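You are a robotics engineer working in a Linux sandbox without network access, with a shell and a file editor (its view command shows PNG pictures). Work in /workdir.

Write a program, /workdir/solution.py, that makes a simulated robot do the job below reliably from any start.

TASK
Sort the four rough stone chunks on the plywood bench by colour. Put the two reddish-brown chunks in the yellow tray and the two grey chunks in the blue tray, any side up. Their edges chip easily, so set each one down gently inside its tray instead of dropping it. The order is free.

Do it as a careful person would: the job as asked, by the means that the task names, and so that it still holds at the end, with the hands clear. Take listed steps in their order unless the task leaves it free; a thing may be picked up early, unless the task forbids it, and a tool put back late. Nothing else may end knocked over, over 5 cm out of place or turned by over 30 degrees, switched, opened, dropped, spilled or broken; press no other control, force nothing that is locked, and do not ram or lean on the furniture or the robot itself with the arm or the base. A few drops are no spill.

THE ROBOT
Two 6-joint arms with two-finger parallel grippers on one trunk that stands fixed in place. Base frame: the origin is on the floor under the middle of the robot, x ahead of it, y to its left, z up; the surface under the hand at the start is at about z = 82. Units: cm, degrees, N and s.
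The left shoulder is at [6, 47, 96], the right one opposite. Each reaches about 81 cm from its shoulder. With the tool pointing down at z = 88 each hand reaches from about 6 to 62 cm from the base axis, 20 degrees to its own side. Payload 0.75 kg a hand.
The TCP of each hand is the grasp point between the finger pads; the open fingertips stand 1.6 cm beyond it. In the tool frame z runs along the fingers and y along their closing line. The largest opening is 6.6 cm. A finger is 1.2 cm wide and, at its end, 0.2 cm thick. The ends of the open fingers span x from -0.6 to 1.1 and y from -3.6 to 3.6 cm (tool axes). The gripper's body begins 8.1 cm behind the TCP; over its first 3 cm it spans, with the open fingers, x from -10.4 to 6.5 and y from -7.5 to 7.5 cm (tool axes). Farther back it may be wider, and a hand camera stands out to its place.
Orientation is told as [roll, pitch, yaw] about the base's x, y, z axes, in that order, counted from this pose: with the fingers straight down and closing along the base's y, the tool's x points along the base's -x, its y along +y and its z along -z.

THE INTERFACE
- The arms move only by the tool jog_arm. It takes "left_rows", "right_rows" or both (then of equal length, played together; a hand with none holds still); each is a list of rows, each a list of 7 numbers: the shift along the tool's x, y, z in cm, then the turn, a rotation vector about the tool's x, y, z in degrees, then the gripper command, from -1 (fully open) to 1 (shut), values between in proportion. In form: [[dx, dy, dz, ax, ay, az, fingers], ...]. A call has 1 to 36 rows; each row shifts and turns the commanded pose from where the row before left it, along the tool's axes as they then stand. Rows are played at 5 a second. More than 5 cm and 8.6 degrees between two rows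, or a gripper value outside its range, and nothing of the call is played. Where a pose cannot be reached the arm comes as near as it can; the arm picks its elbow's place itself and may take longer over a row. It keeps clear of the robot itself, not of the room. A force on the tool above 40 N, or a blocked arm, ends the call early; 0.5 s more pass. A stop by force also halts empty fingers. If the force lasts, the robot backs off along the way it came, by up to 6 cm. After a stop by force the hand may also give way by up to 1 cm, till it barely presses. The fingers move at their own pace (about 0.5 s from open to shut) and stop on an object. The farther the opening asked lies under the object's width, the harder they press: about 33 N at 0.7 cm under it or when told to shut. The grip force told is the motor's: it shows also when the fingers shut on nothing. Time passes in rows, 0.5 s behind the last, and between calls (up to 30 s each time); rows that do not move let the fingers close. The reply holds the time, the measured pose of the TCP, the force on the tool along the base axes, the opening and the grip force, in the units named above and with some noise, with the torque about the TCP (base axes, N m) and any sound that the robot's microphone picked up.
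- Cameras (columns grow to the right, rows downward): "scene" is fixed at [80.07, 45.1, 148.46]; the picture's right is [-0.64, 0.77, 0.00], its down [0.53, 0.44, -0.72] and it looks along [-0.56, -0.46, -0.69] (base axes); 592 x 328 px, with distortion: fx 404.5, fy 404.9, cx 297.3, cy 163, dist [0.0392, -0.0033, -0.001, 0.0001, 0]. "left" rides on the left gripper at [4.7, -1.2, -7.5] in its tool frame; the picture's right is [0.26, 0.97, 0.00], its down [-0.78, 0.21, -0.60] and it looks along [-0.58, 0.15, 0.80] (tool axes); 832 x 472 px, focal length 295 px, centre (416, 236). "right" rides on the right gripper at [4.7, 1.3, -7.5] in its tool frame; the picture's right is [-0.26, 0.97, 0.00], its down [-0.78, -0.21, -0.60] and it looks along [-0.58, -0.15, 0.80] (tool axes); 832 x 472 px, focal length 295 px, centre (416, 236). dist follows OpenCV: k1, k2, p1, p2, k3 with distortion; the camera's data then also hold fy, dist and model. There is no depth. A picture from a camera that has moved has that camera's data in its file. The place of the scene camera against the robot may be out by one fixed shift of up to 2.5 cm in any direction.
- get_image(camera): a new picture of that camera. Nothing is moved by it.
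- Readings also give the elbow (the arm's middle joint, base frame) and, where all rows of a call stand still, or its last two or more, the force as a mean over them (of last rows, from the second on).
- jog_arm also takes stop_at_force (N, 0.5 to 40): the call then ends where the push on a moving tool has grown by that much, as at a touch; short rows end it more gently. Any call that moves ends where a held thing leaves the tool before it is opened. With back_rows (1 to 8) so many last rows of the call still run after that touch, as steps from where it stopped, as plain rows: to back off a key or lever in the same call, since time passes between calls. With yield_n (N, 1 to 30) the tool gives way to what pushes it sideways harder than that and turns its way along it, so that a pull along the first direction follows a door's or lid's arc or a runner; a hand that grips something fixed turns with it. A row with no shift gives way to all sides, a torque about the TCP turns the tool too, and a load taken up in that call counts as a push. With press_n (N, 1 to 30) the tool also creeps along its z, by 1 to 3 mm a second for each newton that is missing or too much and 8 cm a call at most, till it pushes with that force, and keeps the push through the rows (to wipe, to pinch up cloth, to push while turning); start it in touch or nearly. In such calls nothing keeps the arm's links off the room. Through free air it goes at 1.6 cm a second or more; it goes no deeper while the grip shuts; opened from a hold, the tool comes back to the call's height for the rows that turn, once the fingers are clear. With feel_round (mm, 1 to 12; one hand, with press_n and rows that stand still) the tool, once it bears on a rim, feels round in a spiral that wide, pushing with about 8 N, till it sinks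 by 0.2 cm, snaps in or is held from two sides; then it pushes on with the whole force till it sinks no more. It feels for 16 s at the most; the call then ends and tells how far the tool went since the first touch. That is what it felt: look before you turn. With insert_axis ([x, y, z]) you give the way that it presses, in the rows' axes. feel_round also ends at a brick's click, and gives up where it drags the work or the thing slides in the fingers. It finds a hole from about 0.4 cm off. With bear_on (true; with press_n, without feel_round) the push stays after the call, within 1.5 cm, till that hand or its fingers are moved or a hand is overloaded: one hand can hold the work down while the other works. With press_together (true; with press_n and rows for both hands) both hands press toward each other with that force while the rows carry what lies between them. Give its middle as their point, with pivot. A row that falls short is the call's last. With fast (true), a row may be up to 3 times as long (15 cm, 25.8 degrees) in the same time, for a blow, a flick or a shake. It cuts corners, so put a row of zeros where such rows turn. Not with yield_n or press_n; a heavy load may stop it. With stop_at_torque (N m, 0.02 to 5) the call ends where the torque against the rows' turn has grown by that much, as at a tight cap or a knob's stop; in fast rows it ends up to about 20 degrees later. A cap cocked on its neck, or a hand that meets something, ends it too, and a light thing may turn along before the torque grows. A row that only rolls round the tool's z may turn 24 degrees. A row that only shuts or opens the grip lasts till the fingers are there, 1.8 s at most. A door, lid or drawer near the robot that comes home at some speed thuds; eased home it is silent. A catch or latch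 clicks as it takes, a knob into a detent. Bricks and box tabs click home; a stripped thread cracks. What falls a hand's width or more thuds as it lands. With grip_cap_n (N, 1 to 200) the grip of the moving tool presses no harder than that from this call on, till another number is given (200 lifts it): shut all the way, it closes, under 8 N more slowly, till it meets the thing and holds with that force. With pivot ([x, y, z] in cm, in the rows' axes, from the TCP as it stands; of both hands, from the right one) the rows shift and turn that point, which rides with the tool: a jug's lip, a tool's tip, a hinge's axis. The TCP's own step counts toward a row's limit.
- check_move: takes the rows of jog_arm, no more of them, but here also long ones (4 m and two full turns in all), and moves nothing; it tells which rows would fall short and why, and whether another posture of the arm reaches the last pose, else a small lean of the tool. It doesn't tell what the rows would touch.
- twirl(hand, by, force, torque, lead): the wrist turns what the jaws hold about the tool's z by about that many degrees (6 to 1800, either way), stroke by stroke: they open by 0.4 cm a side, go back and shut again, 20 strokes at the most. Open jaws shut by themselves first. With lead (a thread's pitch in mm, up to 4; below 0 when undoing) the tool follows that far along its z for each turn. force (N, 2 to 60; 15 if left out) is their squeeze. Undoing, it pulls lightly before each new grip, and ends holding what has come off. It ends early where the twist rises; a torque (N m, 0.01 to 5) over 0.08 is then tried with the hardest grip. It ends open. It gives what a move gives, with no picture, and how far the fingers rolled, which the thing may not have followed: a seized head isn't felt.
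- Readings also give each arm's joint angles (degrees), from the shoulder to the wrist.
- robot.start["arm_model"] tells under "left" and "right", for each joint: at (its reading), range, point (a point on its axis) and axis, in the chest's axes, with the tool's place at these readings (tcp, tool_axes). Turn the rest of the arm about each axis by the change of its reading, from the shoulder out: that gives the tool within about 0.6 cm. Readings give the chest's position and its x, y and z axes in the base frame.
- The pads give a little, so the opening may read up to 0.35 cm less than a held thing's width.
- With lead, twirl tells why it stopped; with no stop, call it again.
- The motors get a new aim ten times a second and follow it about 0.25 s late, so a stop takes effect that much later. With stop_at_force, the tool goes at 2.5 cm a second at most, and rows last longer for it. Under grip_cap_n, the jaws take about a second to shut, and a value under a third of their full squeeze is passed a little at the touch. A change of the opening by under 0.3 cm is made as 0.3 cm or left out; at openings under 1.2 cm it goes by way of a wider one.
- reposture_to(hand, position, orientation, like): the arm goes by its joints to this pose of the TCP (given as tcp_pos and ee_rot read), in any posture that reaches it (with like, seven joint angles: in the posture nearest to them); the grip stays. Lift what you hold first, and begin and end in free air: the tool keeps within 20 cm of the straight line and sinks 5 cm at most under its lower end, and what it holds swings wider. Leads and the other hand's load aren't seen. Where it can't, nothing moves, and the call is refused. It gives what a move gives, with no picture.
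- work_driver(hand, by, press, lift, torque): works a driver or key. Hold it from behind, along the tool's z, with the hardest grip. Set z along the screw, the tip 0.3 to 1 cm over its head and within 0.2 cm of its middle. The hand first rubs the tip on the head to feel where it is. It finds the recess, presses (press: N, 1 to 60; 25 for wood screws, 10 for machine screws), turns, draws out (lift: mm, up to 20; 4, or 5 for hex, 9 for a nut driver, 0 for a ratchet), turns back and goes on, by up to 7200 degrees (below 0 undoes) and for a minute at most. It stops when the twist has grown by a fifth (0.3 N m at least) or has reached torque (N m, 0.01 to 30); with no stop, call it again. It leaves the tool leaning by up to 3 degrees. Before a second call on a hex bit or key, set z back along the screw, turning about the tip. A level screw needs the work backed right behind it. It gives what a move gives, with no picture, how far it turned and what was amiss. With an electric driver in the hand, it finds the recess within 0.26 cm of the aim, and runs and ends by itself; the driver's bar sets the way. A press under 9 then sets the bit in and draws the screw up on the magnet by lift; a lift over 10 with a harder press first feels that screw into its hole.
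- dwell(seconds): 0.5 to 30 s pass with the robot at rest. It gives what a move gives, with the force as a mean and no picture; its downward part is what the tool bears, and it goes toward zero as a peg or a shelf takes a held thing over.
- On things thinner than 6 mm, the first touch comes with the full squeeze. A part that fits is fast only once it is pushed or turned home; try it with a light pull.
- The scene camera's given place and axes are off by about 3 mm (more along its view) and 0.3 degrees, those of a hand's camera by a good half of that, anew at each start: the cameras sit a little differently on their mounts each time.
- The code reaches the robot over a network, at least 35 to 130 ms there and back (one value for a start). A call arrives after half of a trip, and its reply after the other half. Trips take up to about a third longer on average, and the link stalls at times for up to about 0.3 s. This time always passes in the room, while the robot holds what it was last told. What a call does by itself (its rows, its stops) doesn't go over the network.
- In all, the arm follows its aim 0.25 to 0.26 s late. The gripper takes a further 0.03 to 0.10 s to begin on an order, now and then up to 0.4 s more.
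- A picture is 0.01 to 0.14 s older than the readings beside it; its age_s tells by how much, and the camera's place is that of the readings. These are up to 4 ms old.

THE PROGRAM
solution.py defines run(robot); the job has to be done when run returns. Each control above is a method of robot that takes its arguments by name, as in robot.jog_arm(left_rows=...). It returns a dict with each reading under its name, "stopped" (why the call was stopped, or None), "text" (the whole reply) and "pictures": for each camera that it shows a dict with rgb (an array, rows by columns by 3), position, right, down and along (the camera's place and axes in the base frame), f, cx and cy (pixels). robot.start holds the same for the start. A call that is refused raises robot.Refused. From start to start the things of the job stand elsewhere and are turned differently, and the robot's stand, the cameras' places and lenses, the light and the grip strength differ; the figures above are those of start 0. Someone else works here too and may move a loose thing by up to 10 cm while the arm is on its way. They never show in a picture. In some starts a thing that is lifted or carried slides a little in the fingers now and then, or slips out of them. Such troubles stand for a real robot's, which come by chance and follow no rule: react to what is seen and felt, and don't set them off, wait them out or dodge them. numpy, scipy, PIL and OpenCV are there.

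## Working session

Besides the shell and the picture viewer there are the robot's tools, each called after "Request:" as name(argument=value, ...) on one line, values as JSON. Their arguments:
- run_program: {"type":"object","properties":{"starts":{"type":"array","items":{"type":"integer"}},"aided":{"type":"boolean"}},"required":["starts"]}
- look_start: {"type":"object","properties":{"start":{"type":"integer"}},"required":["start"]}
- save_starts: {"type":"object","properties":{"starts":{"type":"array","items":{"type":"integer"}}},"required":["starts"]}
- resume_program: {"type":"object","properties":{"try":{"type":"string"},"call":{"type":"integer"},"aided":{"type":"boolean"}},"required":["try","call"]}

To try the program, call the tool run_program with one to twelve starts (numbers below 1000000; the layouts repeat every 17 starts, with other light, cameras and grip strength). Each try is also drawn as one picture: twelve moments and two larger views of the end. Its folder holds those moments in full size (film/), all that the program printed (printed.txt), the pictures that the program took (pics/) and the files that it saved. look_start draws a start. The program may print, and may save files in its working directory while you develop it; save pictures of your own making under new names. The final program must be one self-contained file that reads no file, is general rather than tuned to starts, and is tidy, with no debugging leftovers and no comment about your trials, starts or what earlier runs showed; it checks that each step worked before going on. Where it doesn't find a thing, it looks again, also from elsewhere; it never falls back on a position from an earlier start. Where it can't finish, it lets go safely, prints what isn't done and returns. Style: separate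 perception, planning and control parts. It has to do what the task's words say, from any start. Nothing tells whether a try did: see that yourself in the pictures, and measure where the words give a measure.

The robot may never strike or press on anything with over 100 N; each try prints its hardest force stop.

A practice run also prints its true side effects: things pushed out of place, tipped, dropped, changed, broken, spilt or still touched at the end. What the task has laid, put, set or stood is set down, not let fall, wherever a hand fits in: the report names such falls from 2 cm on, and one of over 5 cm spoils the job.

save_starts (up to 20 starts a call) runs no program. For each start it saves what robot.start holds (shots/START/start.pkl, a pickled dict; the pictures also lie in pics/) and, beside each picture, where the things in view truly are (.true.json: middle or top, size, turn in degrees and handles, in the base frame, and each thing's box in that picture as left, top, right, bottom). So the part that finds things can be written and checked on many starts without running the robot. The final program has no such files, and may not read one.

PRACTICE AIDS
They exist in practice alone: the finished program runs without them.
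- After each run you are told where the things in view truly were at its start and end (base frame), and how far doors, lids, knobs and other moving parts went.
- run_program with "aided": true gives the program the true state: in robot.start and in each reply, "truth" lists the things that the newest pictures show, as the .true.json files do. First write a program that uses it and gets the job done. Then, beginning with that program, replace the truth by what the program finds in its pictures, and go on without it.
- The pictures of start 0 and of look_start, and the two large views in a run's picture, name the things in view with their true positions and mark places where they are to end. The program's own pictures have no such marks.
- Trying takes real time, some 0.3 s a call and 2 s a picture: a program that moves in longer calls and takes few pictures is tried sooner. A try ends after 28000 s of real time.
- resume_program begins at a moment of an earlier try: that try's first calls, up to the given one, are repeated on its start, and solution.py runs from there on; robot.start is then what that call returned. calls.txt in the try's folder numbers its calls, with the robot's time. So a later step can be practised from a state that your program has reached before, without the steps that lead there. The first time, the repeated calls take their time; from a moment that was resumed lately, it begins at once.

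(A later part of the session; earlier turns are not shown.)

View /workdir/runs/018_start110/film.png

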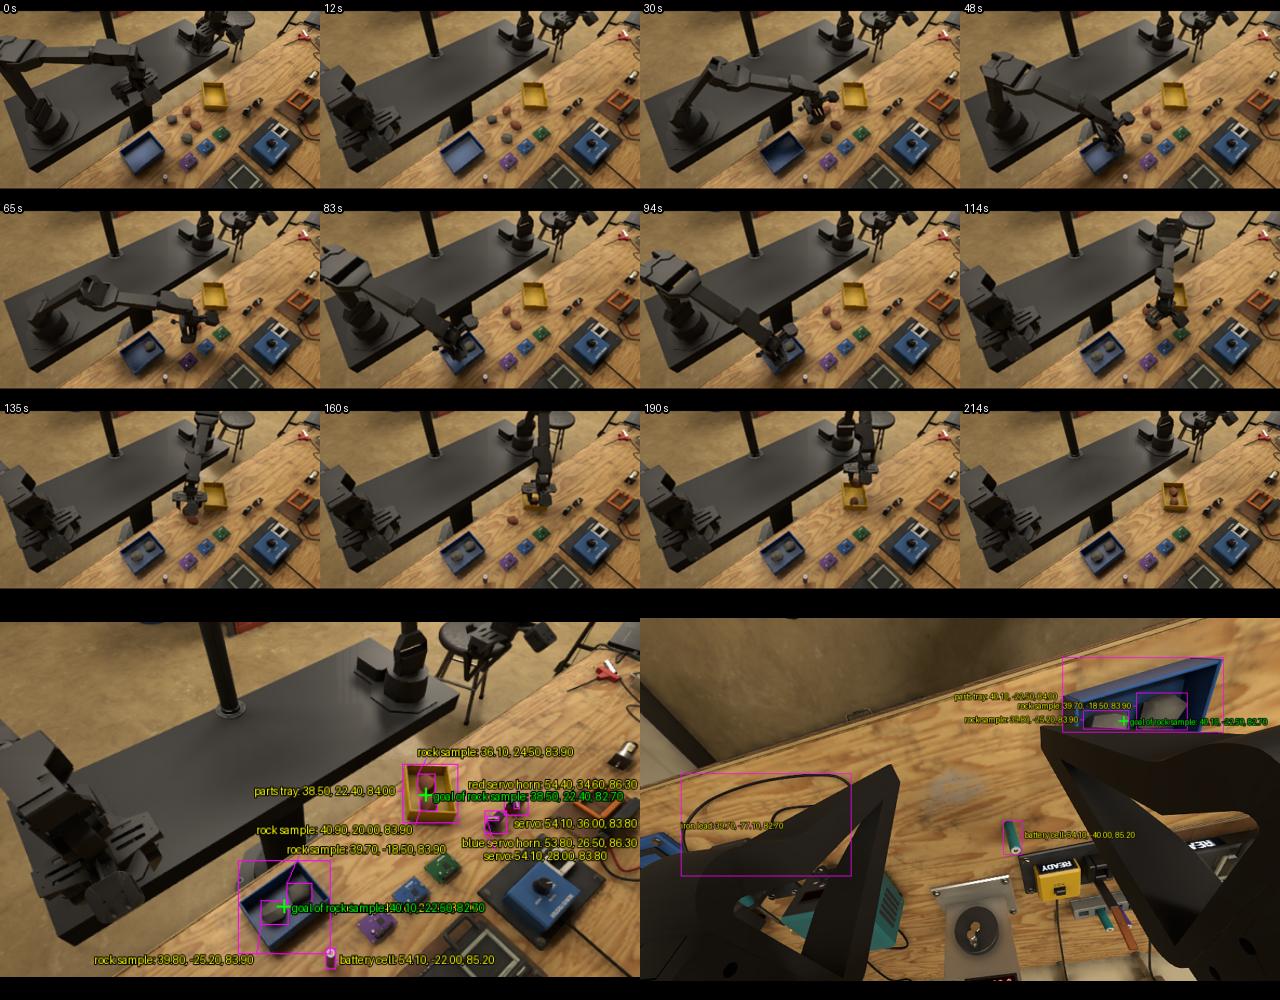

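Request:
run_program(starts=[114,115,116,117,118,1207,2416,3531,4648,5759,6873,7990])

```text
start 114: the program ran to its end; ended at 249 s after 245 calls; force stops 0; side effects: none; picture: runs/019_start114/film.png
truly, at the start (base frame, cm): rock sample middle [44.7, 3.2, 83.5], turned 165.0 degrees; parts tray middle [49.1, 16.6, 84.0], turned -11.0 degrees; rock sample middle [38.4, -9.1, 83.5], turned -84.0 degrees; parts tray middle [42.6, -20.4, 84.0], turned -171.0 degrees; rock sample middle [56.6, 6.1, 83.5], turned 1.0 degrees; rock sample middle [56.6, -2.7, 83.5], turned -118.0 degrees; blue servo horn middle [63.7, 24.7, 86.3], turned to -40.0 degrees (shut -80.0, open 80.0); battery cell middle [64.0, -23.8, 85.2], turned -70.0 degrees; circuit board middle [64.2, -11.8, 82.8], turned -89.0 degrees; servo middle [64.0, 26.2, 83.8], turned -86.0 degrees; circuit board middle [64.2, 8.2, 82.8], turned -92.0 degrees; circuit board middle [64.2, -1.8, 82.8], turned -90.0 degrees; red servo horn middle [64.3, 32.8, 86.3], turned to 50.0 degrees (shut -80.0, open 80.0); servo middle [64.0, 34.2, 83.8], turned -96.0 degrees
truly, at the end (base frame, cm): rock sample middle [52.5, 16.0, 83.9], turned -173.0 degrees; parts tray middle [49.1, 16.6, 84.0], turned -11.0 degrees; rock sample middle [46.2, -19.2, 83.9], turned -178.0 degrees; parts tray middle [42.7, -20.3, 84.0], turned -171.0 degrees; rock sample middle [47.1, 17.4, 83.9], turned 36.0 degrees; rock sample middle [40.7, -20.3, 83.9], turned -167.0 degrees; battery cell middle [64.0, -41.8, 85.2], turned -70.0 degrees; blue servo horn middle [63.7, 24.7, 86.3], turned to -40.0 degrees (shut -80.0, open 80.0); servo middle [64.0, 26.2, 83.8], turned -86.0 degrees; battery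 cell middle [64.0, -23.8, 85.2], turned -70.0 degrees; iron lead middle [44.7, -77.1, 82.7]
truly, parts that move: blue servo horn turns from -80 (shut) to 80 (open) degrees: -40 at the start, -40 to -40 on the way, -40 at the end; red servo horn turns from -80 (shut) to 80 (open) degrees: 50 at the start, 50 to 50 on the way, 50 at the end; soldering station switch turns from 0 (shut) to 24 (open) degrees: -0 at the start, -0 to -0 on the way, -0 at the end; board programmer flash key slides from 0 (shut) to 3 (open) mm: -0 at the start, -0 to -0 on the way, -0 at the end; cell tester contact arm turns from 0 (shut) to 110 (open) degrees: 110 at the start, 110 to 110 on the way, 110 at the end; cell tester test key slides from 0 (shut) to 3 (open) mm: -0 at the start, -0 to -0 on the way, -0 at the end; servo tester dial turns from 0 (shut) to 120 (open) degrees: 0 at the start, 0 to 0 on the way, 0 at the end; board programmer safety lid turns from 0 (shut) to 100 (open) degrees: -0 at the start, -0 to -0 on the way, -0 at the end
the chunk slipped out of the fingers
Done: 2 of 2 red chunks are known to lie in the yellow tray.
Done: 2 of 2 grey chunks are known to lie in the blue tray.

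start 115: the program ran to its end; ended at 195 s after 187 calls; force stops 0; side effects: none; picture: runs/019_start115/film.png
truly, at the start (base frame, cm): rock sample middle [36.4, 12.6, 83.5], turned -6.0 degrees; parts tray middle [38.5, 35.9, 84.0], turned 121.0 degrees; rock sample middle [34.7, 2.1, 83.5], turned -101.0 degrees; parts tray middle [39.3, -20.0, 84.0], turned -169.0 degrees; rock sample middle [45.0, 7.1, 83.5], turned 178.0 degrees; rock sample middle [45.3, -4.4, 83.5], turned 73.0 degrees; blue servo horn middle [51.5, 31.5, 86.3], turned to -40.0 degrees (shut -80.0, open 80.0); servo middle [51.8, 33.0, 83.8], turned -86.0 degrees; circuit board middle [52.0, 15.0, 82.8], turned -92.0 degrees; battery cell middle [51.8, -17.0, 85.2], turned -70.0 degrees; circuit board middle [52.0, -5.0, 82.8], turned -89.0 degrees; servo middle [51.8, 41.0, 83.8], turned -96.0 degrees; servo tester dial middle [65.0, 24.0, 88.2], turned to 0.0 degrees (shut 0.0, open 120.0); circuit board middle [52.0, 5.0, 82.8], turned -90.0 degrees; board programmer flash key middle [64.2, -7.5, 86.5], slid to -0.0 (shut 0.0, open 0.3); board programmer safety lid middle [66.3, 4.8, 87.6], turned to -0.0 degrees (shut 0.0, open 100.0)
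truly, at the end (base frame, cm): rock sample middle [40.4, 32.8, 83.9], turned -57.0 degrees; parts tray middle [38.6, 35.9, 84.0], turned 121.0 degrees; rock sample middle [43.0, -19.3, 83.9], turned -157.0 degrees; parts tray middle [39.2, -20.6, 84.0], turned -169.0 degrees; rock sample middle [37.1, 37.8, 83.9], turned 124.0 degrees; rock sample middle [37.0, -20.5, 83.9], turned 115.0 degrees; servo middle [51.8, 41.0, 83.8], turned -96.0 degrees; blue servo horn middle [51.5, 31.5, 86.3], turned to -40.0 degrees (shut -80.0, open 80.0); battery cell middle [51.8, -35.0, 85.2], turned -70.0 degrees; servo middle [51.8, 33.0, 83.8], turned -86.0 degrees; soldering station switch middle [48.8, -64.0, 86.0], turned to -0.0 degrees (shut 0.0, open 24.0); iron lead middle [34.7, -72.1, 82.7]; soldering station heat dial middle [48.2, -70.8, 85.4], turned to 0.0 degrees (shut 0.0, open 120.0); battery cell middle [51.8, -17.0, 85.2], turned -70.0 degrees; encoder test rig zero key middle [68.3, -51.0, 99.5], slid to -0.0 (shut 0.0, open 0.3); encoder test rig handwheel middle [67.6, -46.0, 90.3], turned to 0.0 degrees (shut 0.0, open 360.0)
truly, parts that move: blue servo horn turns from -80 (shut) to 80 (open) degrees: -40 at the start, -40 to -40 on the way, -40 at the end; servo tester dial turns from 0 (shut) to 120 (open) degrees: 0 at the start, 0 to 0 on the way, 0 at the end; board programmer flash key slides from 0 (shut) to 3 (open) mm: -0 at the start, -0 to -0 on the way, -0 at the end; board programmer safety lid turns from 0 (shut) to 100 (open) degrees: -0 at the start, -0 to -0 on the way, -0 at the end; cell tester contact arm turns from 0 (shut) to 110 (open) degrees: 110 at the start, 110 to 110 on the way, 110 at the end; cell tester test key slides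 from 0 (shut) to 3 (open) mm: -0 at the start, -0 to -0 on the way, -0 at the end; board programmer firmware dial turns from 0 (shut) to 120 (open) degrees: 0 at the start, 0 to 0 on the way, 0 at the end; soldering station switch turns from 0 (shut) to 24 (open) degrees: -0 at the start, -0 to -0 on the way, -0 at the end
Done: 2 of 2 red chunks are known to lie in the yellow tray.
Done: 2 of 2 grey chunks are known to lie in the blue tray.

start 116: the program ran to its end; ended at 231 s after 202 calls; force stops 0; side effects: none; picture: runs/019_start116/film.png
truly, at the start (base frame, cm): rock sample middle [33.7, 8.3, 83.5], turned -2.0 degrees; parts tray middle [46.8, 33.0, 84.0], turned 97.0 degrees; rock sample middle [37.1, -1.9, 83.5], turned 33.0 degrees; parts tray middle [40.1, -16.9, 84.0], turned -41.0 degrees; rock sample middle [43.8, 12.4, 83.5], turned -84.0 degrees; rock sample middle [45.2, -1.7, 83.5], turned -84.0 degrees; battery cell middle [56.0, -17.0, 85.2], turned -70.0 degrees; circuit board middle [56.2, -5.0, 82.8], turned -89.0 degrees; circuit board middle [56.2, 5.0, 82.8], turned -90.0 degrees; board programmer flash key middle [69.2, -7.5, 86.5], slid to -0.0 (shut 0.0, open 0.3); circuit board middle [56.2, 15.0, 82.8], turned -92.0 degrees; blue servo horn middle [55.7, 31.5, 86.3], turned to -40.0 degrees (shut -80.0, open 80.0); cell tester contact arm middle [72.4, -20.0, 93.5], turned to 110.0 degrees (shut 0.0, open 110.0); servo middle [56.0, 33.0, 83.8], turned -86.0 degrees; board programmer safety lid middle [71.3, 4.8, 87.6], turned to -0.0 degrees (shut 0.0, open 100.0); board programmer firmware dial middle [74.2, -5.6, 87.2], turned to 0.0 degrees (shut 0.0, open 120.0)
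truly, at the end (base frame, cm): rock sample middle [46.1, 36.0, 83.9], turned -39.0 degrees; parts tray middle [46.8, 33.0, 84.0], turned 97.0 degrees; rock sample middle [38.2, -14.9, 83.9], turned -127.0 degrees; parts tray middle [40.4, -16.9, 84.0], turned -42.0 degrees; rock sample middle [47.1, 29.6, 83.9], turned -94.0 degrees; rock sample middle [42.3, -19.0, 83.9], turned -139.0 degrees; red servo horn middle [56.3, 39.6, 86.3], turned to 50.0 degrees (shut -80.0, open 80.0); battery cell middle [56.0, -35.0, 85.2], turned -70.0 degrees; blue servo horn middle [55.7, 31.5, 86.3], turned to -40.0 degrees (shut -80.0, open 80.0); servo middle [56.0, 41.0, 83.8], turned -96.0 degrees; servo middle [56.0, 33.0, 83.8], turned -86.0 degrees; soldering station switch middle [53.8, -64.0, 86.0], turned to -0.0 degrees (shut 0.0, open 24.0); iron lead middle [39.7, -72.1, 82.7]; battery cell middle [56.0, -17.0, 85.2], turned -70.0 degrees; encoder test rig zero key middle [73.3, -51.0, 99.5], slid to -0.0 (shut 0.0, open 0.3); circuit board middle [56.2, 15.0, 82.8], turned -92.0 degrees
truly, parts that move: board programmer flash key slides from 0 (shut) to 3 (open) mm: -0 at the start, -0 to -0 on the way, -0 at the end; blue servo horn turns from -80 (shut) to 80 (open) degrees: -40 at the start, -40 to -40 on the way, -40 at the end; cell tester contact arm turns from 0 (shut) to 110 (open) degrees: 110 at the start, 110 to 110 on the way, 110 at the end; board programmer safety lid turns from 0 (shut) to 100 (open) degrees: -0 at the start, -0 to -0 on the way, -0 at the end; board programmer firmware dial turns from 0 (shut) to 120 (open) degrees: 0 at the start, 0 to 0 on the way, 0 at the end; red servo horn turns from -80 (shut) to 80 (open) degrees: 50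 at the start, 50 to 50 on the way, 50 at the end; soldering station switch turns from 0 (shut) to 24 (open) degrees: -0 at the start, -0 to -0 on the way, -0 at the end; soldering station heat dial turns from 0 (shut) to 120 (open) degrees: 0 at the start, 0 to 0 on the way, 0 at the end
the chunk is no longer where it was
Done: 2 of 2 red chunks are known to lie in the yellow tray.
Done: 2 of 2 grey chunks are known to lie in the blue tray.

start 117: the program ran to its end; ended at 236 s after 211 calls; force stops 0; side effects: none; picture: runs/019_start117/film.png
truly, at the start (base frame, cm): rock sample middle [46.6, 7.8, 83.5], turned -93.0 degrees; parts tray middle [45.9, 32.7, 84.0], turned -27.0 degrees; rock sample middle [35.9, 0.6, 83.5], turned -140.0 degrees; parts tray middle [41.1, -20.5, 84.0], turned 100.0 degrees; rock sample middle [47.0, 15.3, 83.5], turned -73.0 degrees; rock sample middle [47.7, -2.2, 83.5], turned -177.0 degrees; battery cell middle [59.0, -19.1, 85.2], turned -70.0 degrees; circuit board middle [59.2, -7.1, 82.8], turned -89.0 degrees; circuit board middle [59.2, 2.9, 82.8], turned -90.0 degrees; board programmer flash key middle [69.2, -12.5, 86.5], slid to -0.0 (shut 0.0, open 0.3); circuit board middle [59.2, 12.9, 82.8], turned -92.0 degrees; battery cell middle [59.0, -37.1, 85.2], turned -70.0 degrees; board programmer safety lid middle [71.3, -0.2, 87.6], turned to -0.0 degrees (shut 0.0, open 100.0); cell tester contact arm middle [72.4, -25.0, 93.5], turned to 110.0 degrees (shut 0.0, open 110.0); board programmer firmware dial middle [74.2, -10.6, 87.2], turned to 0.0 degrees (shut 0.0, open 120.0); blue servo horn middle [58.7, 29.4, 86.3], turned to -40.0 degrees (shut -80.0, open 80.0)
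truly, at the end (base frame, cm): rock sample middle [48.5, 31.4, 83.9], turned -58.0 degrees; parts tray middle [46.0, 32.7, 84.0], turned -27.0 degrees; rock sample middle [41.1, -17.0, 83.9], turned -136.0 degrees; parts tray middle [41.3, -20.4, 84.0], turned 100.0 degrees; rock sample middle [43.4, 33.9, 83.9], turned -31.0 degrees; rock sample middle [41.3, -22.9, 83.9], turned -66.0 degrees; battery cell middle [59.0, -37.1, 85.2], turned -70.0 degrees; red servo horn middle [59.3, 37.5, 86.3], turned to 50.0 degrees (shut -80.0, open 80.0); servo middle [59.0, 38.9, 83.8], turned -96.0 degrees; blue servo horn middle [58.7, 29.4, 86.3], turned to -40.0 degrees (shut -80.0, open 80.0); servo middle [59.0, 30.9, 83.8], turned -86.0 degrees; soldering station switch middle [53.8, -69.0, 86.0], turned to -0.0 degrees (shut 0.0, open 24.0); battery cell middle [59.0, -19.1, 85.2], turned -70.0 degrees; iron lead middle [39.7, -77.1, 82.7]
truly, parts that move: board programmer flash key slides from 0 (shut) to 3 (open) mm: -0 at the start, -0 to -0 on the way, -0 at the end; board programmer safety lid turns from 0 (shut) to 100 (open) degrees: -0 at the start, -0 to -0 on the way, -0 at the end; cell tester contact arm turns from 0 (shut) to 110 (open) degrees: 110 at the start, 110 to 110 on the way, 110 at the end; board programmer firmware dial turns from 0 (shut) to 120 (open) degrees: 0 at the start, 0 to 0 on the way, 0 at the end; blue servo horn turns from -80 (shut) to 80 (open) degrees: -40 at the start, -40 to -40 on the way, -40 at the end; red servo horn turns from -80 (shut) to 80 (open) degrees: 50 at the start, 50 to 50 on the way, 50 at the end; soldering station switch turns from 0 (shut) to 24 (open) degrees: -0 at the start, -0 to -0 on the way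, -0 at the end; cell tester test key slides from 0 (shut) to 3 (open) mm: -0 at the start, -0 to -0 on the way, -0 at the end
the chunk slipped out of the fingers
Done: 2 of 2 red chunks are known to lie in the yellow tray.
Done: 2 of 2 grey chunks are known to lie in the blue tray.

start 118: the program ran to its end; ended at 214 s after 206 calls; force stops 0; side effects: none; picture: runs/019_start118/film.png
truly, at the start (base frame, cm): rock sample middle [42.0, 4.1, 83.5], turned -70.0 degrees; parts tray middle [38.6, 26.2, 84.0], turned -6.0 degrees; rock sample middle [39.7, -4.8, 83.5], turned -170.0 degrees; parts tray middle [47.8, -29.1, 84.0], turned 57.0 degrees; rock sample middle [50.5, 8.5, 83.5], turned 107.0 degrees; rock sample middle [49.9, -1.0, 83.5], turned -151.0 degrees; battery cell middle [59.0, -20.0, 85.2], turned -70.0 degrees; circuit board middle [59.2, -8.0, 82.8], turned -89.0 degrees; circuit board middle [59.2, 2.0, 82.8], turned -90.0 degrees; board programmer flash key middle [69.2, -7.5, 86.5], slid to -0.0 (shut 0.0, open 0.3); circuit board middle [59.2, 12.0, 82.8], turned -92.0 degrees; battery cell middle [59.0, -38.0, 85.2], turned -70.0 degrees; cell tester contact arm middle [72.4, -20.0, 93.5], turned to 110.0 degrees (shut 0.0, open 110.0); blue servo horn middle [58.7, 28.5, 86.3], turned to -40.0 degrees (shut -80.0, open 80.0); cell tester test key middle [70.2, -28.0, 86.7], slid to -0.0 (shut 0.0, open 0.3); board programmer safety lid middle [71.3, 4.8, 87.6], turned to -0.0 degrees (shut 0.0, open 100.0)
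truly, at the end (base frame, cm): rock sample middle [35.7, 26.0, 83.9], turned -13.0 degrees; parts tray middle [38.8, 26.0, 84.0], turned -6.0 degrees; rock sample middle [50.2, -25.9, 83.9], turned -176.0 degrees; parts tray middle [47.8, -29.1, 84.0], turned 57.0 degrees; rock sample middle [42.0, 25.5, 83.9], turned 178.0 degrees; rock sample middle [46.9, -30.9, 83.9], turned -128.0 degrees; red servo horn middle [59.3, 36.6, 86.3], turned to 50.0 degrees (shut -80.0, open 80.0); battery cell middle [59.0, -38.0, 85.2], turned -70.0 degrees; servo middle [59.0, 38.0, 83.8], turned -96.0 degrees; blue servo horn middle [58.7, 28.5, 86.3], turned to -40.0 degrees (shut -80.0, open 80.0); soldering station switch middle [53.8, -64.0, 86.0], turned to -0.0 degrees (shut 0.0, open 24.0); servo middle [59.0, 30.0, 83.8], turned -86.0 degrees; iron lead middle [39.7, -72.1, 82.7]; battery cell middle [59.0, -20.0, 85.2], turned -70.0 degrees; encoder test rig zero key middle [73.3, -51.0, 99.5], slid to -0.0 (shut 0.0, open 0.3)
truly, parts that move: board programmer flash key slides from 0 (shut) to 3 (open) mm: -0 at the start, -0 to -0 on the way, -0 at the end; cell tester contact arm turns from 0 (shut) to 110 (open) degrees: 110 at the start, 110 to 110 on the way, 110 at the end; blue servo horn turns from -80 (shut) to 80 (open) degrees: -40 at the start, -40 to -40 on the way, -40 at the end; cell tester test key slides from 0 (shut) to 3 (open) mm: -0 at the start, -0 to -0 on the way, -0 at the end; board programmer safety lid turns from 0 (shut) to 100 (open) degrees: -0 at the start, -0 to -0 on the way, -0 at the end; red servo horn turns from -80 (shut) to 80 (open) degrees: 50 at the start, 50 to 50 on the way, 50 at the end; soldering station switch turns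 from 0 (shut) to 24 (open) degrees: -0 at the start, -0 to -0 on the way, -0 at the end; encoder test rig handwheel turns from 0 (shut) to 360 (open) degrees: 0 at the start, 0 to 0 on the way, 0 at the end
the chunk slipped out of the fingers
Done: 2 of 2 red chunks are known to lie in the yellow tray.
Done: 2 of 2 grey chunks are known to lie in the blue tray.

start 1207: the program ran to its end; ended at 373 s after 341 calls; force stops 3, the hardest at 40 N; side effects: none; picture: runs/019_start1207/film.png
truly, at the start (base frame, cm): rock sample middle [33.5, 15.9, 83.5], turned 84.0 degrees; parts tray middle [35.7, 28.1, 84.0], turned -89.0 degrees; rock sample middle [35.6, 7.5, 83.5], turned -73.0 degrees; parts tray middle [45.8, -8.1, 84.0], turned -92.0 degrees; rock sample middle [48.8, 28.3, 83.5], turned -149.0 degrees; rock sample middle [47.2, 5.9, 83.5], turned 68.0 degrees; red servo horn middle [56.0, 44.6, 86.3], turned to 50.0 degrees (shut -80.0, open 80.0); blue servo horn middle [55.4, 36.5, 86.3], turned to -40.0 degrees (shut -80.0, open 80.0); servo middle [55.7, 38.0, 83.8], turned -86.0 degrees; servo middle [55.7, 46.0, 83.8], turned -96.0 degrees; battery cell middle [55.7, -12.0, 85.2], turned -70.0 degrees; circuit board middle [55.9, 20.0, 82.8], turned -92.0 degrees; servo tester dial middle [70.0, 29.0, 88.2], turned to 0.0 degrees (shut 0.0, open 120.0); circuit board middle [55.9, 0.0, 82.8], turned -89.0 degrees; circuit board middle [55.9, 10.0, 82.8], turned -90.0 degrees; battery cell middle [55.7, -30.0, 85.2], turned -70.0 degrees
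truly, at the end (base frame, cm): rock sample middle [36.1, 31.2, 83.9], turned 87.0 degrees; parts tray middle [35.9, 27.9, 84.0], turned -89.0 degrees; rock sample middle [45.9, -4.2, 83.9], turned -148.0 degrees; parts tray middle [45.5, -8.1, 84.0], turned -92.0 degrees; rock sample middle [36.1, 24.9, 83.9], turned 132.0 degrees; rock sample middle [45.7, -10.0, 83.9], turned 86.0 degrees; blue servo horn middle [55.4, 36.5, 86.3], turned to -40.0 degrees (shut -80.0, open 80.0); red servo horn middle [56.0, 44.6, 86.3], turned to 50.0 degrees (shut -80.0, open 80.0); servo middle [55.7, 46.0, 83.8], turned -96.0 degrees; servo middle [55.7, 38.0, 83.8], turned -86.0 degrees; battery cell middle [55.7, -30.0, 85.2], turned -70.0 degrees; soldering station switch middle [53.8, -59.0, 86.0], turned to -0.0 degrees (shut 0.0, open 24.0); iron lead middle [39.7, -67.1, 82.7]; circuit board middle [55.9, 20.0, 82.8], turned -92.0 degrees; soldering station middle [62.0, -64.0, 87.5], turned -90.0 degrees; encoder test rig zero key middle [73.3, -46.0, 99.5], slid to -0.0 (shut 0.0, open 0.3)
truly, parts that move: red servo horn turns from -80 (shut) to 80 (open) degrees: 50 at the start, 50 to 50 on the way, 50 at the end; blue servo horn turns from -80 (shut) to 80 (open) degrees: -40 at the start, -40 to -40 on the way, -40 at the end; servo tester dial turns from 0 (shut) to 120 (open) degrees: 0 at the start, 0 to 0 on the way, 0 at the end; cell tester contact arm turns from 0 (shut) to 110 (open) degrees: 110 at the start, 110 to 110 on the way, 110 at the end; board programmer flash key slides from 0 (shut) to 3 (open) mm: -0 at the start, -0 to -0 on the way, -0 at the end; cell tester test key slides from 0 (shut) to 3 (open) mm: -0 at the start, -0 to -0 on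 the way, -0 at the end; board programmer firmware dial turns from 0 (shut) to 120 (open) degrees: 0 at the start, 0 to 0 on the way, 0 at the end; board programmer safety lid turns from 0 (shut) to 100 (open) degrees: -0 at the start, -0 to -0 on the way, -0 at the end
the chunk is no longer where it was
the right arm was stopped: stopped in row 6 (right hand): the force on the tool passed its limit at 40 N (the readings are from after the stop); the commanded pose is now the measured one
the right arm was stopped: stopped in row 3 (right hand): the force on the tool passed its limit at 40 N (the readings are from after the stop); the commanded pose is now the measured one
the right arm was stopped: stopped in row 3 (right hand): the force on the tool passed its limit at 40 N (the readings are from after the stop); the commanded pose is now the measured one
the chunk slipped out of the fingers
no chunk lies where one was expected
Done: 2 of 2 red chunks are known to lie in the yellow tray.
Done: 2 of 2 grey chunks are known to lie in the blue tray.

start 2416: the program ran to its end; ended at 234 s after 206 calls; force stops 0; side effects: none; picture: runs/019_start2416/film.png
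truly, at the start (base frame, cm): rock sample middle [38.9, 11.0, 83.5], turned -128.0 degrees; parts tray middle [43.6, 32.3, 84.0], turned -58.0 degrees; rock sample middle [34.5, -3.0, 83.5], turned 153.0 degrees; parts tray middle [41.6, -23.9, 84.0], turned -19.0 degrees; rock sample middle [48.4, 12.3, 83.5], turned 96.0 degrees; rock sample middle [43.7, 3.6, 83.5], turned 170.0 degrees; blue servo horn middle [54.7, 31.5, 86.3], turned to -40.0 degrees (shut -80.0, open 80.0); circuit board middle [55.2, 15.0, 82.8], turned -92.0 degrees; servo middle [55.0, 33.0, 83.8], turned -86.0 degrees; red servo horn middle [55.3, 39.6, 86.3], turned to 50.0 degrees (shut -80.0, open 80.0); circuit board middle [55.2, 5.0, 82.8], turned -90.0 degrees; servo middle [55.0, 41.0, 83.8], turned -96.0 degrees; battery cell middle [55.0, -17.0, 85.2], turned -70.0 degrees; circuit board middle [55.2, -5.0, 82.8], turned -89.0 degrees; servo tester dial middle [70.0, 24.0, 88.2], turned to 0.0 degrees (shut 0.0, open 120.0); board programmer safety lid middle [71.3, 4.8, 87.6], turned to -0.0 degrees (shut 0.0, open 100.0)
truly, at the end (base frame, cm): rock sample middle [41.9, 34.6, 83.9], turned -90.0 degrees; parts tray middle [43.7, 32.3, 84.0], turned -58.0 degrees; rock sample middle [38.9, -23.0, 83.9], turned -28.0 degrees; parts tray middle [41.7, -23.9, 84.0], turned -19.0 degrees; rock sample middle [45.5, 29.3, 83.9], turned 42.0 degrees; rock sample middle [44.7, -26.2, 83.9], turned 115.0 degrees; red servo horn middle [55.3, 39.6, 86.3], turned to 50.0 degrees (shut -80.0, open 80.0); servo middle [55.0, 41.0, 83.8], turned -96.0 degrees; blue servo horn middle [54.7, 31.5, 86.3], turned to -40.0 degrees (shut -80.0, open 80.0); battery cell middle [55.0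, -35.0, 85.2], turned -70.0 degrees; servo middle [55.0, 33.0, 83.8], turned -86.0 degrees; soldering station switch middle [53.8, -64.0, 86.0], turned to -0.0 degrees (shut 0.0, open 24.0); iron lead middle [39.7, -72.1, 82.7]; battery cell middle [55.0, -17.0, 85.2], turned -70.0 degrees; circuit board middle [55.2, 15.0, 82.8], turned -92.0 degrees; encoder test rig zero key middle [73.3, -51.0, 99.5], slid to -0.0 (shut 0.0, open 0.3)
truly, parts that move: blue servo horn turns from -80 (shut) to 80 (open) degrees: -40 at the start, -40 to -40 on the way, -40 at the end; red servo horn turns from -80 (shut) to 80 (open) degrees: 50 at the start, 50 to 50 on the way, 50 at the end; servo tester dial turns from 0 (shut) to 120 (open) degrees: 0 at the start, 0 to 0 on the way, 0 at the end; board programmer safety lid turns from 0 (shut) to 100 (open) degrees: -0 at the start, -0 to -0 on the way, -0 at the end; soldering station switch turns from 0 (shut) to 24 (open) degrees: -0 at the start, -0 to -0 on the way, -0 at the end; cell tester contact arm turns from 0 (shut) to 110 (open) degrees: 110 at the start, 110 to 110 on the way, 110 at the end; cell tester test key slides from 0 (shut) to 3 (open) mm: -0 at the start, -0 to -0 on the way, -0 at the end; board programmer flash key slides from 0 (shut) to 3 (open) mm: -0 at the start, -0 to -0 on the way, -0 at the end
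the chunk is not between the fingers
Done: 2 of 2 red chunks are known to lie in the yellow tray.
Done: 2 of 2 grey chunks are known to lie in the blue tray.

start 3531: the program ran to its end; ended at 244 s after 212 calls; force stops 0; side effects: none; picture: runs/019_start3531/film.png
truly, at the start (base frame, cm): rock sample middle [44.7, 3.2, 83.5], turned 165.0 degrees; parts tray middle [49.1, 16.6, 84.0], turned -11.0 degrees; rock sample middle [38.4, -9.1, 83.5], turned -84.0 degrees; parts tray middle [42.6, -20.4, 84.0], turned -171.0 degrees; rock sample middle [56.6, 6.1, 83.5], turned 1.0 degrees; rock sample middle [56.6, -2.7, 83.5], turned -118.0 degrees; blue servo horn middle [63.7, 24.7, 86.3], turned to -40.0 degrees (shut -80.0, open 80.0); battery cell middle [64.0, -23.8, 85.2], turned -70.0 degrees; servo middle [64.0, 26.2, 83.8], turned -86.0 degrees; circuit board middle [64.2, 8.2, 82.8], turned -92.0 degrees; circuit board middle [64.2, -11.8, 82.8], turned -89.0 degrees; red servo horn middle [64.3, 32.8, 86.3], turned to 50.0 degrees (shut -80.0, open 80.0); servo middle [64.0, 34.2, 83.8], turned -96.0 degrees; circuit board middle [64.2, -1.8, 82.8], turned -90.0 degrees; battery cell middle [64.0, -41.8, 85.2], turned -70.0 degrees; servo tester dial middle [75.0, 19.0, 88.2], turned to 0.0 degrees (shut 0.0, open 120.0)
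truly, at the end (base frame, cm): rock sample middle [52.4, 15.9, 83.9], turned -176.0 degrees; parts tray middle [49.2, 16.5, 84.0], turned -11.0 degrees; rock sample middle [46.9, -19.4, 83.9], turned -175.0 degrees; parts tray middle [42.9, -20.2, 84.0], turned -171.0 degrees; rock sample middle [46.9, 17.1, 83.9], turned 36.0 degrees; rock sample middle [42.2, -19.6, 83.9], turned -86.0 degrees; battery cell middle [64.0, -41.8, 85.2], turned -70.0 degrees; servo middle [64.0, 34.2, 83.8], turned -96.0 degrees; blue servo horn middle [63.7, 24.7, 86.3], turned to -40.0 degrees (shut -80.0, open 80.0); servo middle [64.0, 26.2, 83.8], turned -86.0 degrees; battery cell middle [64.0, -23.8, 85.2], turned -70.0 degrees; soldering station switch middle [58.8, -69.0, 86.0], turned to -0.0 degrees (shut 0.0, open 24.0); iron lead middle [44.7, -77.1, 82.7]
truly, parts that move: blue servo horn turns from -80 (shut) to 80 (open) degrees: -40 at the start, -40 to -40 on the way, -40 at the end; red servo horn turns from -80 (shut) to 80 (open) degrees: 50 at the start, 50 to 50 on the way, 50 at the end; servo tester dial turns from 0 (shut) to 120 (open) degrees: 0 at the start, 0 to 0 on the way, 0 at the end; board programmer flash key slides from 0 (shut) to 3 (open) mm: -0 at the start, -0 to -0 on the way, -0 at the end; cell tester contact arm turns from 0 (shut) to 110 (open) degrees: 110 at the start, 110 to 110 on the way, 110 at the end; soldering station switch turns from 0 (shut) to 24 (open) degrees: -0 at the start, -0 to -0 on the way, -0 at the end; cell tester test key slides from 0 (shut) to 3 (open) mm: -0 at the start, -0 to -0 on the way, -0 at the end; board programmer safety lid turns from 0 (shut) to 100 (open) degrees: -0 at the start, -0 to -0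 on the way, -0 at the end
the chunk slipped out of the fingers
Done: 2 of 2 red chunks are known to lie in the yellow tray.
Done: 2 of 2 grey chunks are known to lie in the blue tray.

start 4648: the program ran to its end; ended at 237 s after 215 calls; force stops 0; side effects: none; picture: runs/019_start4648/film.png
truly, at the start (base frame, cm): rock sample middle [42.5, 15.6, 83.5], turned 33.0 degrees; parts tray middle [39.6, 29.8, 84.0], turned 122.0 degrees; rock sample middle [34.8, 3.6, 83.5], turned -140.0 degrees; parts tray middle [39.2, -24.6, 84.0], turned 5.0 degrees; rock sample middle [34.0, 11.9, 83.5], turned -132.0 degrees; rock sample middle [47.0, -6.6, 83.5], turned -136.0 degrees; circuit board middle [55.4, -10.0, 82.8], turned -89.0 degrees; battery cell middle [55.2, -22.0, 85.2], turned -70.0 degrees; circuit board middle [55.4, 0.0, 82.8], turned -90.0 degrees; blue servo horn middle [54.9, 26.5, 86.3], turned to -40.0 degrees (shut -80.0, open 80.0); circuit board middle [55.4, 10.0, 82.8], turned -92.0 degrees; servo middle [55.2, 28.0, 83.8], turned -86.0 degrees; red servo horn middle [55.5, 34.6, 86.3], turned to 50.0 degrees (shut -80.0, open 80.0); servo middle [55.2, 36.0, 83.8], turned -96.0 degrees; board programmer flash key middle [69.2, -12.5, 86.5], slid to -0.0 (shut 0.0, open 0.3); battery cell middle [55.2, -40.0, 85.2], turned -70.0 degrees
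truly, at the end (base frame, cm): rock sample middle [38.0, 32.0, 83.9], turned 2.0 degrees; parts tray middle [39.7, 29.8, 84.0], turned 122.0 degrees; rock sample middle [37.0, -25.2, 83.9], turned -131.0 degrees; parts tray middle [39.1, -25.2, 84.0], turned 5.0 degrees; rock sample middle [41.6, 26.7, 83.9], turned 116.0 degrees; rock sample middle [42.8, -23.3, 83.9], turned -93.0 degrees; battery cell middle [55.2, -40.0, 85.2], turned -70.0 degrees; red servo horn middle [55.5, 34.6, 86.3], turned to 50.0 degrees (shut -80.0, open 80.0); servo middle [55.2, 36.0, 83.8], turned -96.0 degrees; blue servo horn middle [54.9, 26.5, 86.3], turned to -40.0 degrees (shut -80.0, open 80.0); servo middle [55.2, 28.0, 83.8], turned -86.0 degrees; battery cell middle [55.2, -22.0, 85.2], turned -70.0 degrees; iron lead middle [39.7, -77.1, 82.7]
truly, parts that move: blue servo horn turns from -80 (shut) to 80 (open) degrees: -40 at the start, -40 to -40 on the way, -40 at the end; red servo horn turns from -80 (shut) to 80 (open) degrees: 50 at the start, 50 to 50 on the way, 50 at the end; board programmer flash key slides from 0 (shut) to 3 (open) mm: -0 at the start, -0 to -0 on the way, -0 at the end; cell tester contact arm turns from 0 (shut) to 110 (open) degrees: 110 at the start, 110 to 110 on the way, 110 at the end; cell tester test key slides from 0 (shut) to 3 (open) mm: -0 at the start, -0 to -0 on the way, -0 at the end; servo tester dial turns from 0 (shut) to 120 (open) degrees: 0 at the start, 0 to 0 on the way, 0 at the end; board programmer safety lid turns from 0 (shut) to 100 (open) degrees: -0 at the start, -0 to -0 on the way, -0 at the end; board programmer firmware dial turns from 0 (shut) to 120 (open) degrees: 0 at the start, 0 to 0 on the way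, 0 at the end
the chunk is no longer where it was
a finger came down on something
no chunk lies where one was expected
Done: 2 of 2 red chunks are known to lie in the yellow tray.
Done: 2 of 2 grey chunks are known to lie in the blue tray.

start 5759: the program ran to its end; ended at 210 s after 196 calls; force stops 0; side effects: none; picture: runs/019_start5759/film.png
truly, at the start (base frame, cm): rock sample middle [36.4, 12.6, 83.5], turned -6.0 degrees; parts tray middle [38.5, 35.9, 84.0], turned 121.0 degrees; rock sample middle [34.7, 2.1, 83.5], turned -101.0 degrees; parts tray middle [39.3, -20.0, 84.0], turned -169.0 degrees; rock sample middle [45.0, 7.1, 83.5], turned 178.0 degrees; rock sample middle [45.3, -4.4, 83.5], turned 73.0 degrees; battery cell middle [51.8, -17.0, 85.2], turned -70.0 degrees; circuit board middle [52.0, -5.0, 82.8], turned -89.0 degrees; circuit board middle [52.0, 5.0, 82.8], turned -90.0 degrees; blue servo horn middle [51.5, 31.5, 86.3], turned to -40.0 degrees (shut -80.0, open 80.0); circuit board middle [52.0, 15.0, 82.8], turned -92.0 degrees; servo middle [51.8, 33.0, 83.8], turned -86.0 degrees; red servo horn middle [52.1, 39.6, 86.3], turned to 50.0 degrees (shut -80.0, open 80.0); board programmer flash key middle [64.2, -7.5, 86.5], slid to -0.0 (shut 0.0, open 0.3); servo middle [51.8, 41.0, 83.8], turned -96.0 degrees; cell tester contact arm middle [67.4, -20.0, 93.5], turned to 110.0 degrees (shut 0.0, open 110.0)
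truly, at the end (base frame, cm): rock sample middle [37.0, 38.0, 83.9], turned -65.0 degrees; parts tray middle [38.6, 35.9, 84.0], turned 121.0 degrees; rock sample middle [36.6, -20.7, 83.9], turned -176.0 degrees; parts tray middle [39.1, -20.5, 84.0], turned -169.0 degrees; rock sample middle [40.3, 32.5, 83.9], turned 120.0 degrees; rock sample middle [42.9, -19.4, 83.9], turned 105.0 degrees; red servo horn middle [52.1, 39.6, 86.3], turned to 50.0 degrees (shut -80.0, open 80.0); battery cell middle [51.8, -35.0, 85.2], turned -70.0 degrees; servo middle [51.8, 41.0, 83.8], turned -96.0 degrees; blue servo horn middle [51.5, 31.5, 86.3], turned to -40.0 degrees (shut -80.0, open 80.0); servo middle [51.8, 33.0, 83.8], turned -86.0 degrees; iron lead middle [34.7, -72.1, 82.7]; soldering station heat dial middle [48.2, -70.8, 85.4], turned to 0.0 degrees (shut 0.0, open 120.0); battery cell middle [51.8, -17.0, 85.2], turned -70.0 degrees; encoder test rig zero key middle [68.3, -51.0, 99.5], slid to -0.0 (shut 0.0, open 0.3); encoder test rig handwheel middle [67.6, -46.0, 90.3], turned to 0.0 degrees (shut 0.0, open 360.0)
truly, parts that move: blue servo horn turns from -80 (shut) to 80 (open) degrees: -40 at the start, -40 to -40 on the way, -40 at the end; red servo horn turns from -80 (shut) to 80 (open) degrees: 50 at the start, 50 to 50 on the way, 50 at the end; board programmer flash key slides from 0 (shut) to 3 (open) mm: -0 at the start, -0 to -0 on the way, -0 at the end; cell tester contact arm turns from 0 (shut) to 110 (open) degrees: 110 at the start, 110 to 110 on the way, 110 at the end; encoder test rig handwheel turns from 0 (shut) to 360 (open) degrees: 0 at the start, 0 to 0 on the way, 0 at the end; cell tester test key slides from 0 (shut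) to 3 (open) mm: -0 at the start, -0 to -0 on the way, -0 at the end; soldering station switch turns from 0 (shut) to 24 (open) degrees: -0 at the start, -0 to -0 on the way, -0 at the end; soldering station heat dial turns from 0 (shut) to 120 (open) degrees: 0 at the start, 0 to 0 on the way, 0 at the end
the chunk is no longer where it was
Done: 2 of 2 red chunks are known to lie in the yellow tray.
Done: 2 of 2 grey chunks are known to lie in the blue tray.

start 6873: the program ran to its end; ended at 292 s after 273 calls; force stops 0; side effects: none; picture: runs/019_start6873/film.png
truly, at the start (base frame, cm): rock sample middle [43.6, -6.2, 83.5], turned -114.0 degrees; parts tray middle [39.8, 17.1, 84.0], turned 153.0 degrees; rock sample middle [39.8, -16.8, 83.5], turned -168.0 degrees; parts tray middle [43.4, -39.2, 84.0], turned -171.0 degrees; rock sample middle [52.3, -6.5, 83.5], turned 12.0 degrees; rock sample middle [48.1, -18.0, 83.5], turned 92.0 degrees; blue servo horn middle [58.7, 16.9, 86.3], turned to -40.0 degrees (shut -80.0, open 80.0); circuit board middle [59.2, 0.4, 82.8], turned -92.0 degrees; servo middle [59.0, 18.4, 83.8], turned -86.0 degrees; red servo horn middle [59.3, 25.0, 86.3], turned to 50.0 degrees (shut -80.0, open 80.0); circuit board middle [59.2, -9.6, 82.8], turned -90.0 degrees; servo middle [59.0, 26.4, 83.8], turned -96.0 degrees; board programmer flash key middle [69.2, -2.5, 86.5], slid to -0.0 (shut 0.0, open 0.3); board programmer safety lid middle [71.3, 9.8, 87.6], turned to -0.0 degrees (shut 0.0, open 100.0); circuit board middle [59.2, -19.6, 82.8], turned -89.0 degrees; battery cell middle [59.0, -31.6, 85.2], turned -70.0 degrees
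truly, at the end (base frame, cm): rock sample middle [42.8, 16.8, 83.9], turned -101.0 degrees; parts tray middle [39.5, 17.6, 84.0], turned 154.0 degrees; rock sample middle [41.3, -39.5, 83.9], turned 176.0 degrees; parts tray middle [43.5, -39.2, 84.0], turned -171.0 degrees; rock sample middle [37.2, 18.8, 83.9], turned 0.0 degrees; rock sample middle [47.0, -38.3, 83.9], turned 92.0 degrees; soldering station switch middle [53.8, -59.0, 86.0], turned to -0.0 degrees (shut 0.0, open 24.0); iron lead middle [39.7, -67.1, 82.7]; battery cell middle [59.0, -49.6, 85.2], turned -70.0 degrees; battery cell middle [59.0, -31.6, 85.2], turned -70.0 degrees; red servo horn middle [59.3, 25.0, 86.3], turned to 50.0 degrees (shut -80.0, open 80.0); servo middle [59.0, 26.4, 83.8], turned -96.0 degrees; blue servo horn middle [58.7, 16.9, 86.3], turned to -40.0 degrees (shut -80.0, open 80.0); soldering station middle [62.0, -64.0, 87.5], turned -90.0 degrees; servo middle [59.0, 18.4, 83.8], turned -86.0 degrees; circuit board middle [59.2, -19.6, 82.8], turned -89.0 degrees
truly, parts that move: blue servo horn turns from -80 (shut) to 80 (open) degrees: -40 at the start, -40 to -40 on the way, -40 at the end; red servo horn turns from -80 (shut) to 80 (open) degrees: 50 at the start, 50 to 50 on the way, 50 at the end; board programmer flash key slides from 0 (shut) to 3 (open) mm: -0 at the start, -0 to -0 on the way, -0 at the end; board programmer safety lid turns from 0 (shut) to 100 (open) degrees: -0 at the start, -0 to -0 on the way, -0 at the end; encoder test rig zero key slides from 0 (shut) to 3 (open) mm: -0 at the start, -0 to -0 on the way, -0 at the end; encoder test rig handwheel turns from 0 (shut) to 360 (open) degrees: 0 at the start, 0 to 0 on the way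, 0 at the end; cell tester test key slides from 0 (shut) to 3 (open) mm: -0 at the start, -0 to -0 on the way, -0 at the end; soldering station heat dial turns from 0 (shut) to 120 (open) degrees: 0 at the start, 0 to 0 on the way, 0 at the end
Done: 2 of 2 red chunks are known to lie in the yellow tray.
Done: 2 of 2 grey chunks are known to lie in the blue tray.

start 7990: the program ran to its end; ended at 258 s after 227 calls; force stops 0; side effects: none; picture: runs/019_start7990/film.png
truly, at the start (base frame, cm): rock sample middle [33.5, 15.9, 83.5], turned 84.0 degrees; parts tray middle [35.7, 28.1, 84.0], turned -89.0 degrees; rock sample middle [35.6, 7.5, 83.5], turned -73.0 degrees; parts tray middle [45.8, -8.1, 84.0], turned -92.0 degrees; rock sample middle [48.8, 28.3, 83.5], turned -149.0 degrees; rock sample middle [47.2, 5.9, 83.5], turned 68.0 degrees; blue servo horn middle [55.4, 36.5, 86.3], turned to -40.0 degrees (shut -80.0, open 80.0); servo middle [55.7, 38.0, 83.8], turned -86.0 degrees; red servo horn middle [56.0, 44.6, 86.3], turned to 50.0 degrees (shut -80.0, open 80.0); servo middle [55.7, 46.0, 83.8], turned -96.0 degrees; circuit board middle [55.9, 20.0, 82.8], turned -92.0 degrees; battery cell middle [55.7, -12.0, 85.2], turned -70.0 degrees; circuit board middle [55.9, 0.0, 82.8], turned -89.0 degrees; servo tester dial middle [70.0, 29.0, 88.2], turned to 0.0 degrees (shut 0.0, open 120.0); circuit board middle [55.9, 10.0, 82.8], turned -90.0 degrees; board programmer flash key middle [69.2, -2.5, 86.5], slid to -0.0 (shut 0.0, open 0.3)
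truly, at the end (base frame, cm): rock sample middle [36.2, 31.4, 83.9], turned 84.0 degrees; parts tray middle [35.8, 28.0, 84.0], turned -89.0 degrees; rock sample middle [46.1, -4.0, 83.9], turned -99.0 degrees; parts tray middle [45.9, -8.0, 84.0], turned -92.0 degrees; rock sample middle [36.0, 25.4, 83.9], turned 148.0 degrees; rock sample middle [45.7, -10.3, 83.9], turned 89.0 degrees; blue servo horn middle [55.4, 36.5, 86.3], turned to -40.0 degrees (shut -80.0, open 80.0); red servo horn middle [56.0, 44.6, 86.3], turned to 50.0 degrees (shut -80.0, open 80.0); servo middle [55.7, 46.0, 83.8], turned -96.0 degrees; servo middle [55.7, 38.0, 83.8], turned -86.0 degrees; battery cell middle [55.7, -30.0, 85.2], turned -70.0 degrees; soldering station switch middle [53.8, -59.0, 86.0], turned to -0.0 degrees (shut 0.0, open 24.0); iron lead middle [39.7, -67.1, 82.7]; circuit board middle [55.9, 20.0, 82.8], turned -92.0 degrees; soldering station middle [62.0, -64.0, 87.5], turned -90.0 degrees; encoder test rig zero key middle [73.3, -46.0, 99.5], slid to -0.0 (shut 0.0, open 0.3)
truly, parts that move: blue servo horn turns from -80 (shut) to 80 (open) degrees: -40 at the start, -40 to -40 on the way, -40 at the end; red servo horn turns from -80 (shut) to 80 (open) degrees: 50 at the start, 50 to 50 on the way, 50 at the end; servo tester dial turns from 0 (shut) to 120 (open) degrees: 0 at the start, 0 to 0 on the way, 0 at the end; board programmer flash key slides from 0 (shut) to 3 (open) mm: -0 at the start, -0 to -0 on the way, -0 at the end; cell tester contact arm turns from 0 (shut) to 110 (open) degrees: 110 at the start, 110 to 110 on the way, 110 at the end; cell tester test key slides from 0 (shut) to 3 (open) mm: -0 at the start, -0 to -0 on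 the way, -0 at the end; board programmer firmware dial turns from 0 (shut) to 120 (open) degrees: 0 at the start, 0 to 0 on the way, 0 at the end; board programmer safety lid turns from 0 (shut) to 100 (open) degrees: -0 at the start, -0 to -0 on the way, -0 at the end
Done: 2 of 2 red chunks are known to lie in the yellow tray.
Done: 2 of 2 grey chunks are known to lie in the blue tray.
```

```bash
cd /workdir && ls runs/019_start1207 runs/019_start1207/pics | head -100; cat runs/019_start1207/calls.txt | cut -c1-160 | head -150
```

```text
runs/019_start1207:
calls.txt
film
film.png
pics
printed.txt
solution.py

runs/019_start1207/pics:
000_left.json
000_left.png
000_right.json
000_right.png
000_scene.json
000_scene.png
004_scene.json
004_scene.png
006_right.json
006_right.png
010_left.json
010_left.png
013_left.json
013_left.png
015_left.json
015_left.png
017_left.json
017_left.png
029_left.json
029_left.png
034_left.json
034_left.png
036_left.json
036_left.png
038_left.json
038_left.png
061_left.json
061_left.png
066_left.json
066_left.png
068_left.json
068_left.png
071_left.json
071_left.png
073_left.json
073_left.png
084_left.json
084_left.png
089_left.json
089_left.png
092_left.json
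092_left.png
109_left.json
109_left.png
114_left.json
114_left.png
118_right.json
118_right.png
120_right.json
120_right.png
122_right.json
122_right.png
127_left.json
127_left.png
129_left.json
129_left.png
132_left.json
132_left.png
134_left.json
134_left.png
145_left.json
145_left.png
172_right.json
172_right.png
175_right.json
175_right.png
177_right.json
177_right.png
188_right.json
188_right.png
215_right.json
215_right.png
217_right.json
217_right.png
220_right.json
220_right.png
222_right.json
222_right.png
233_right.json
233_right.png
238_right.json
238_right.png
240_right.json
240_right.png
242_right.json
242_right.png
257_right.json
257_right.png
262_right.json
262_right.png
265_left.json
1 1.9 s jog_arm
2 5.3 s jog_arm
3 5.3 s get_image
4 9.0 s jog_arm
5 9.1 s get_image
6 12.7 s jog_arm
7 15.9 s jog_arm
8 16.0 s get_image
9 19.0 s jog_arm
10 19.1 s get_image
11 20.8 s jog_arm
12 20.9 s get_image
13 22.4 s jog_arm
14 22.5 s get_image
15 23.6 s jog_arm
16 24.6 s jog_arm
17 25.4 s jog_arm
18 26.2 s jog_arm
19 27.0 s jog_arm
20 27.8 s jog_arm
21 28.6 s jog_arm
22 29.4 s jog_arm
23 30.2 s jog_arm
24 30.3 s get_image
25 32.1 s jog_arm
26 34.1 s jog_arm
27 36.5 s jog_arm
28 36.5 s get_image
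29 38.5 s jog_arm
30 38.6 s get_image
31 40.8 s jog_arm
32 40.9 s get_image
33 43.1 s jog_arm
34 43.9 s jog_arm
35 44.7 s jog_arm
36 45.5 s jog_arm
37 46.3 s jog_arm
38 47.1 s jog_arm
39 47.9 s jog_arm
40 48.7 s jog_arm
41 49.5 s jog_arm
42 50.3 s jog_arm
43 51.1 s jog_arm
44 51.9 s jog_arm
45 52.7 s jog_arm
46 53.5 s jog_arm
47 54.3 s jog_arm
48 55.1 s jog_arm
49 55.9 s jog_arm
50 56.7 s jog_arm
51 57.5 s jog_arm
52 57.6 s get_image
53 59.2 s jog_arm
54 61.2 s jog_arm
55 62.8 s jog_arm
56 62.9 s get_image
57 65.3 s jog_arm
58 65.4 s get_image
59 67.8 s jog_arm
60 67.9 s get_image
61 69.4 s jog_arm
62 69.5 s get_image
63 70.6 s jog_arm
64 71.4 s jog_arm
65 72.2 s jog_arm
66 73.0 s jog_arm
67 73.8 s jog_arm
68 74.6 s jog_arm
69 75.4 s jog_arm
70 76.2 s jog_arm
71 77.0 s jog_arm
72 77.1 s get_image
73 78.4 s jog_arm
74 80.4 s jog_arm
75 82.4 s jog_arm
76 82.5 s get_image
77 84.0 s jog_arm
78 84.0 s get_image
79 86.2 s jog_arm
80 87.0 s jog_arm
81 87.8 s jog_arm
82 88.6 s jog_arm
83 89.4 s jog_arm
84 90.2 s jog_arm
85 91.0 s jog_arm
86 91.8 s jog_arm
87 92.6 s jog_arm
88 93.4 s jog_arm
89 94.2 s jog_arm
90 95.0 s jog_arm
91 95.8 s jog_arm
92 96.6 s jog_arm
93 96.7 s get_image
94 98.9 s jog_arm
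95 100.7 s jog_arm
96 102.1 s jog_arm
97 102.2 s get_image
98 105.6 s jog_arm
99 109.6 s jog_arm
100 109.7 s get_image
101 112.1 s jog_arm
102 112.2 s get_image
103 113.7 s jog_arm
104 113.8 s get_image
105 115.3 s jog_arm
106 119.5 s jog_arm
107 122.9 s jog_arm
108 123.0 s get_image
109 124.9 s jog_arm
110 125.0 s get_image
111 127.8 s jog_arm
112 127.9 s get_image
113 129.4 s jog_arm
114 129.5 s get_image
115 130.6 s jog_arm
116 131.3 s jog_arm
117 132.1 s jog_arm
118 133.1 s jog_arm
119 133.9 s jog_arm
120 134.7 s jog_arm
121 135.5 s jog_arm
122 136.3 s jog_arm
123 137.1 s jog_arm
124 137.2 s get_image
125 139.0 s jog_arm
126 141.0 s jog_arm
127 142.6 s jog_arm
128 143.6 s jog_arm
129 144.6 s jog_arm
130 145.4 s jog_arm
131 146.2 s jog_arm
132 147.0 s jog_arm
133 147.8 s jog_arm
134 148.6 s jog_arm
135 149.4 s jog_arm
136 150.2 s jog_arm
137 151.0 s jog_arm
138 151.8 s jog_arm
139 152.6 s jog_arm
140 153.4 s jog_arm
141 154.2 s jog_arm
142 155.0 s jog_arm
143 156.0 s jog_arm
144 157.4 s jog_arm
145 159.4 s jog_arm
146 163.0 s jog_arm
147 167.2 s jog_arm
148 167.3 s get_image
149 168.8 s jog_arm
150 168.8 s get_image
```

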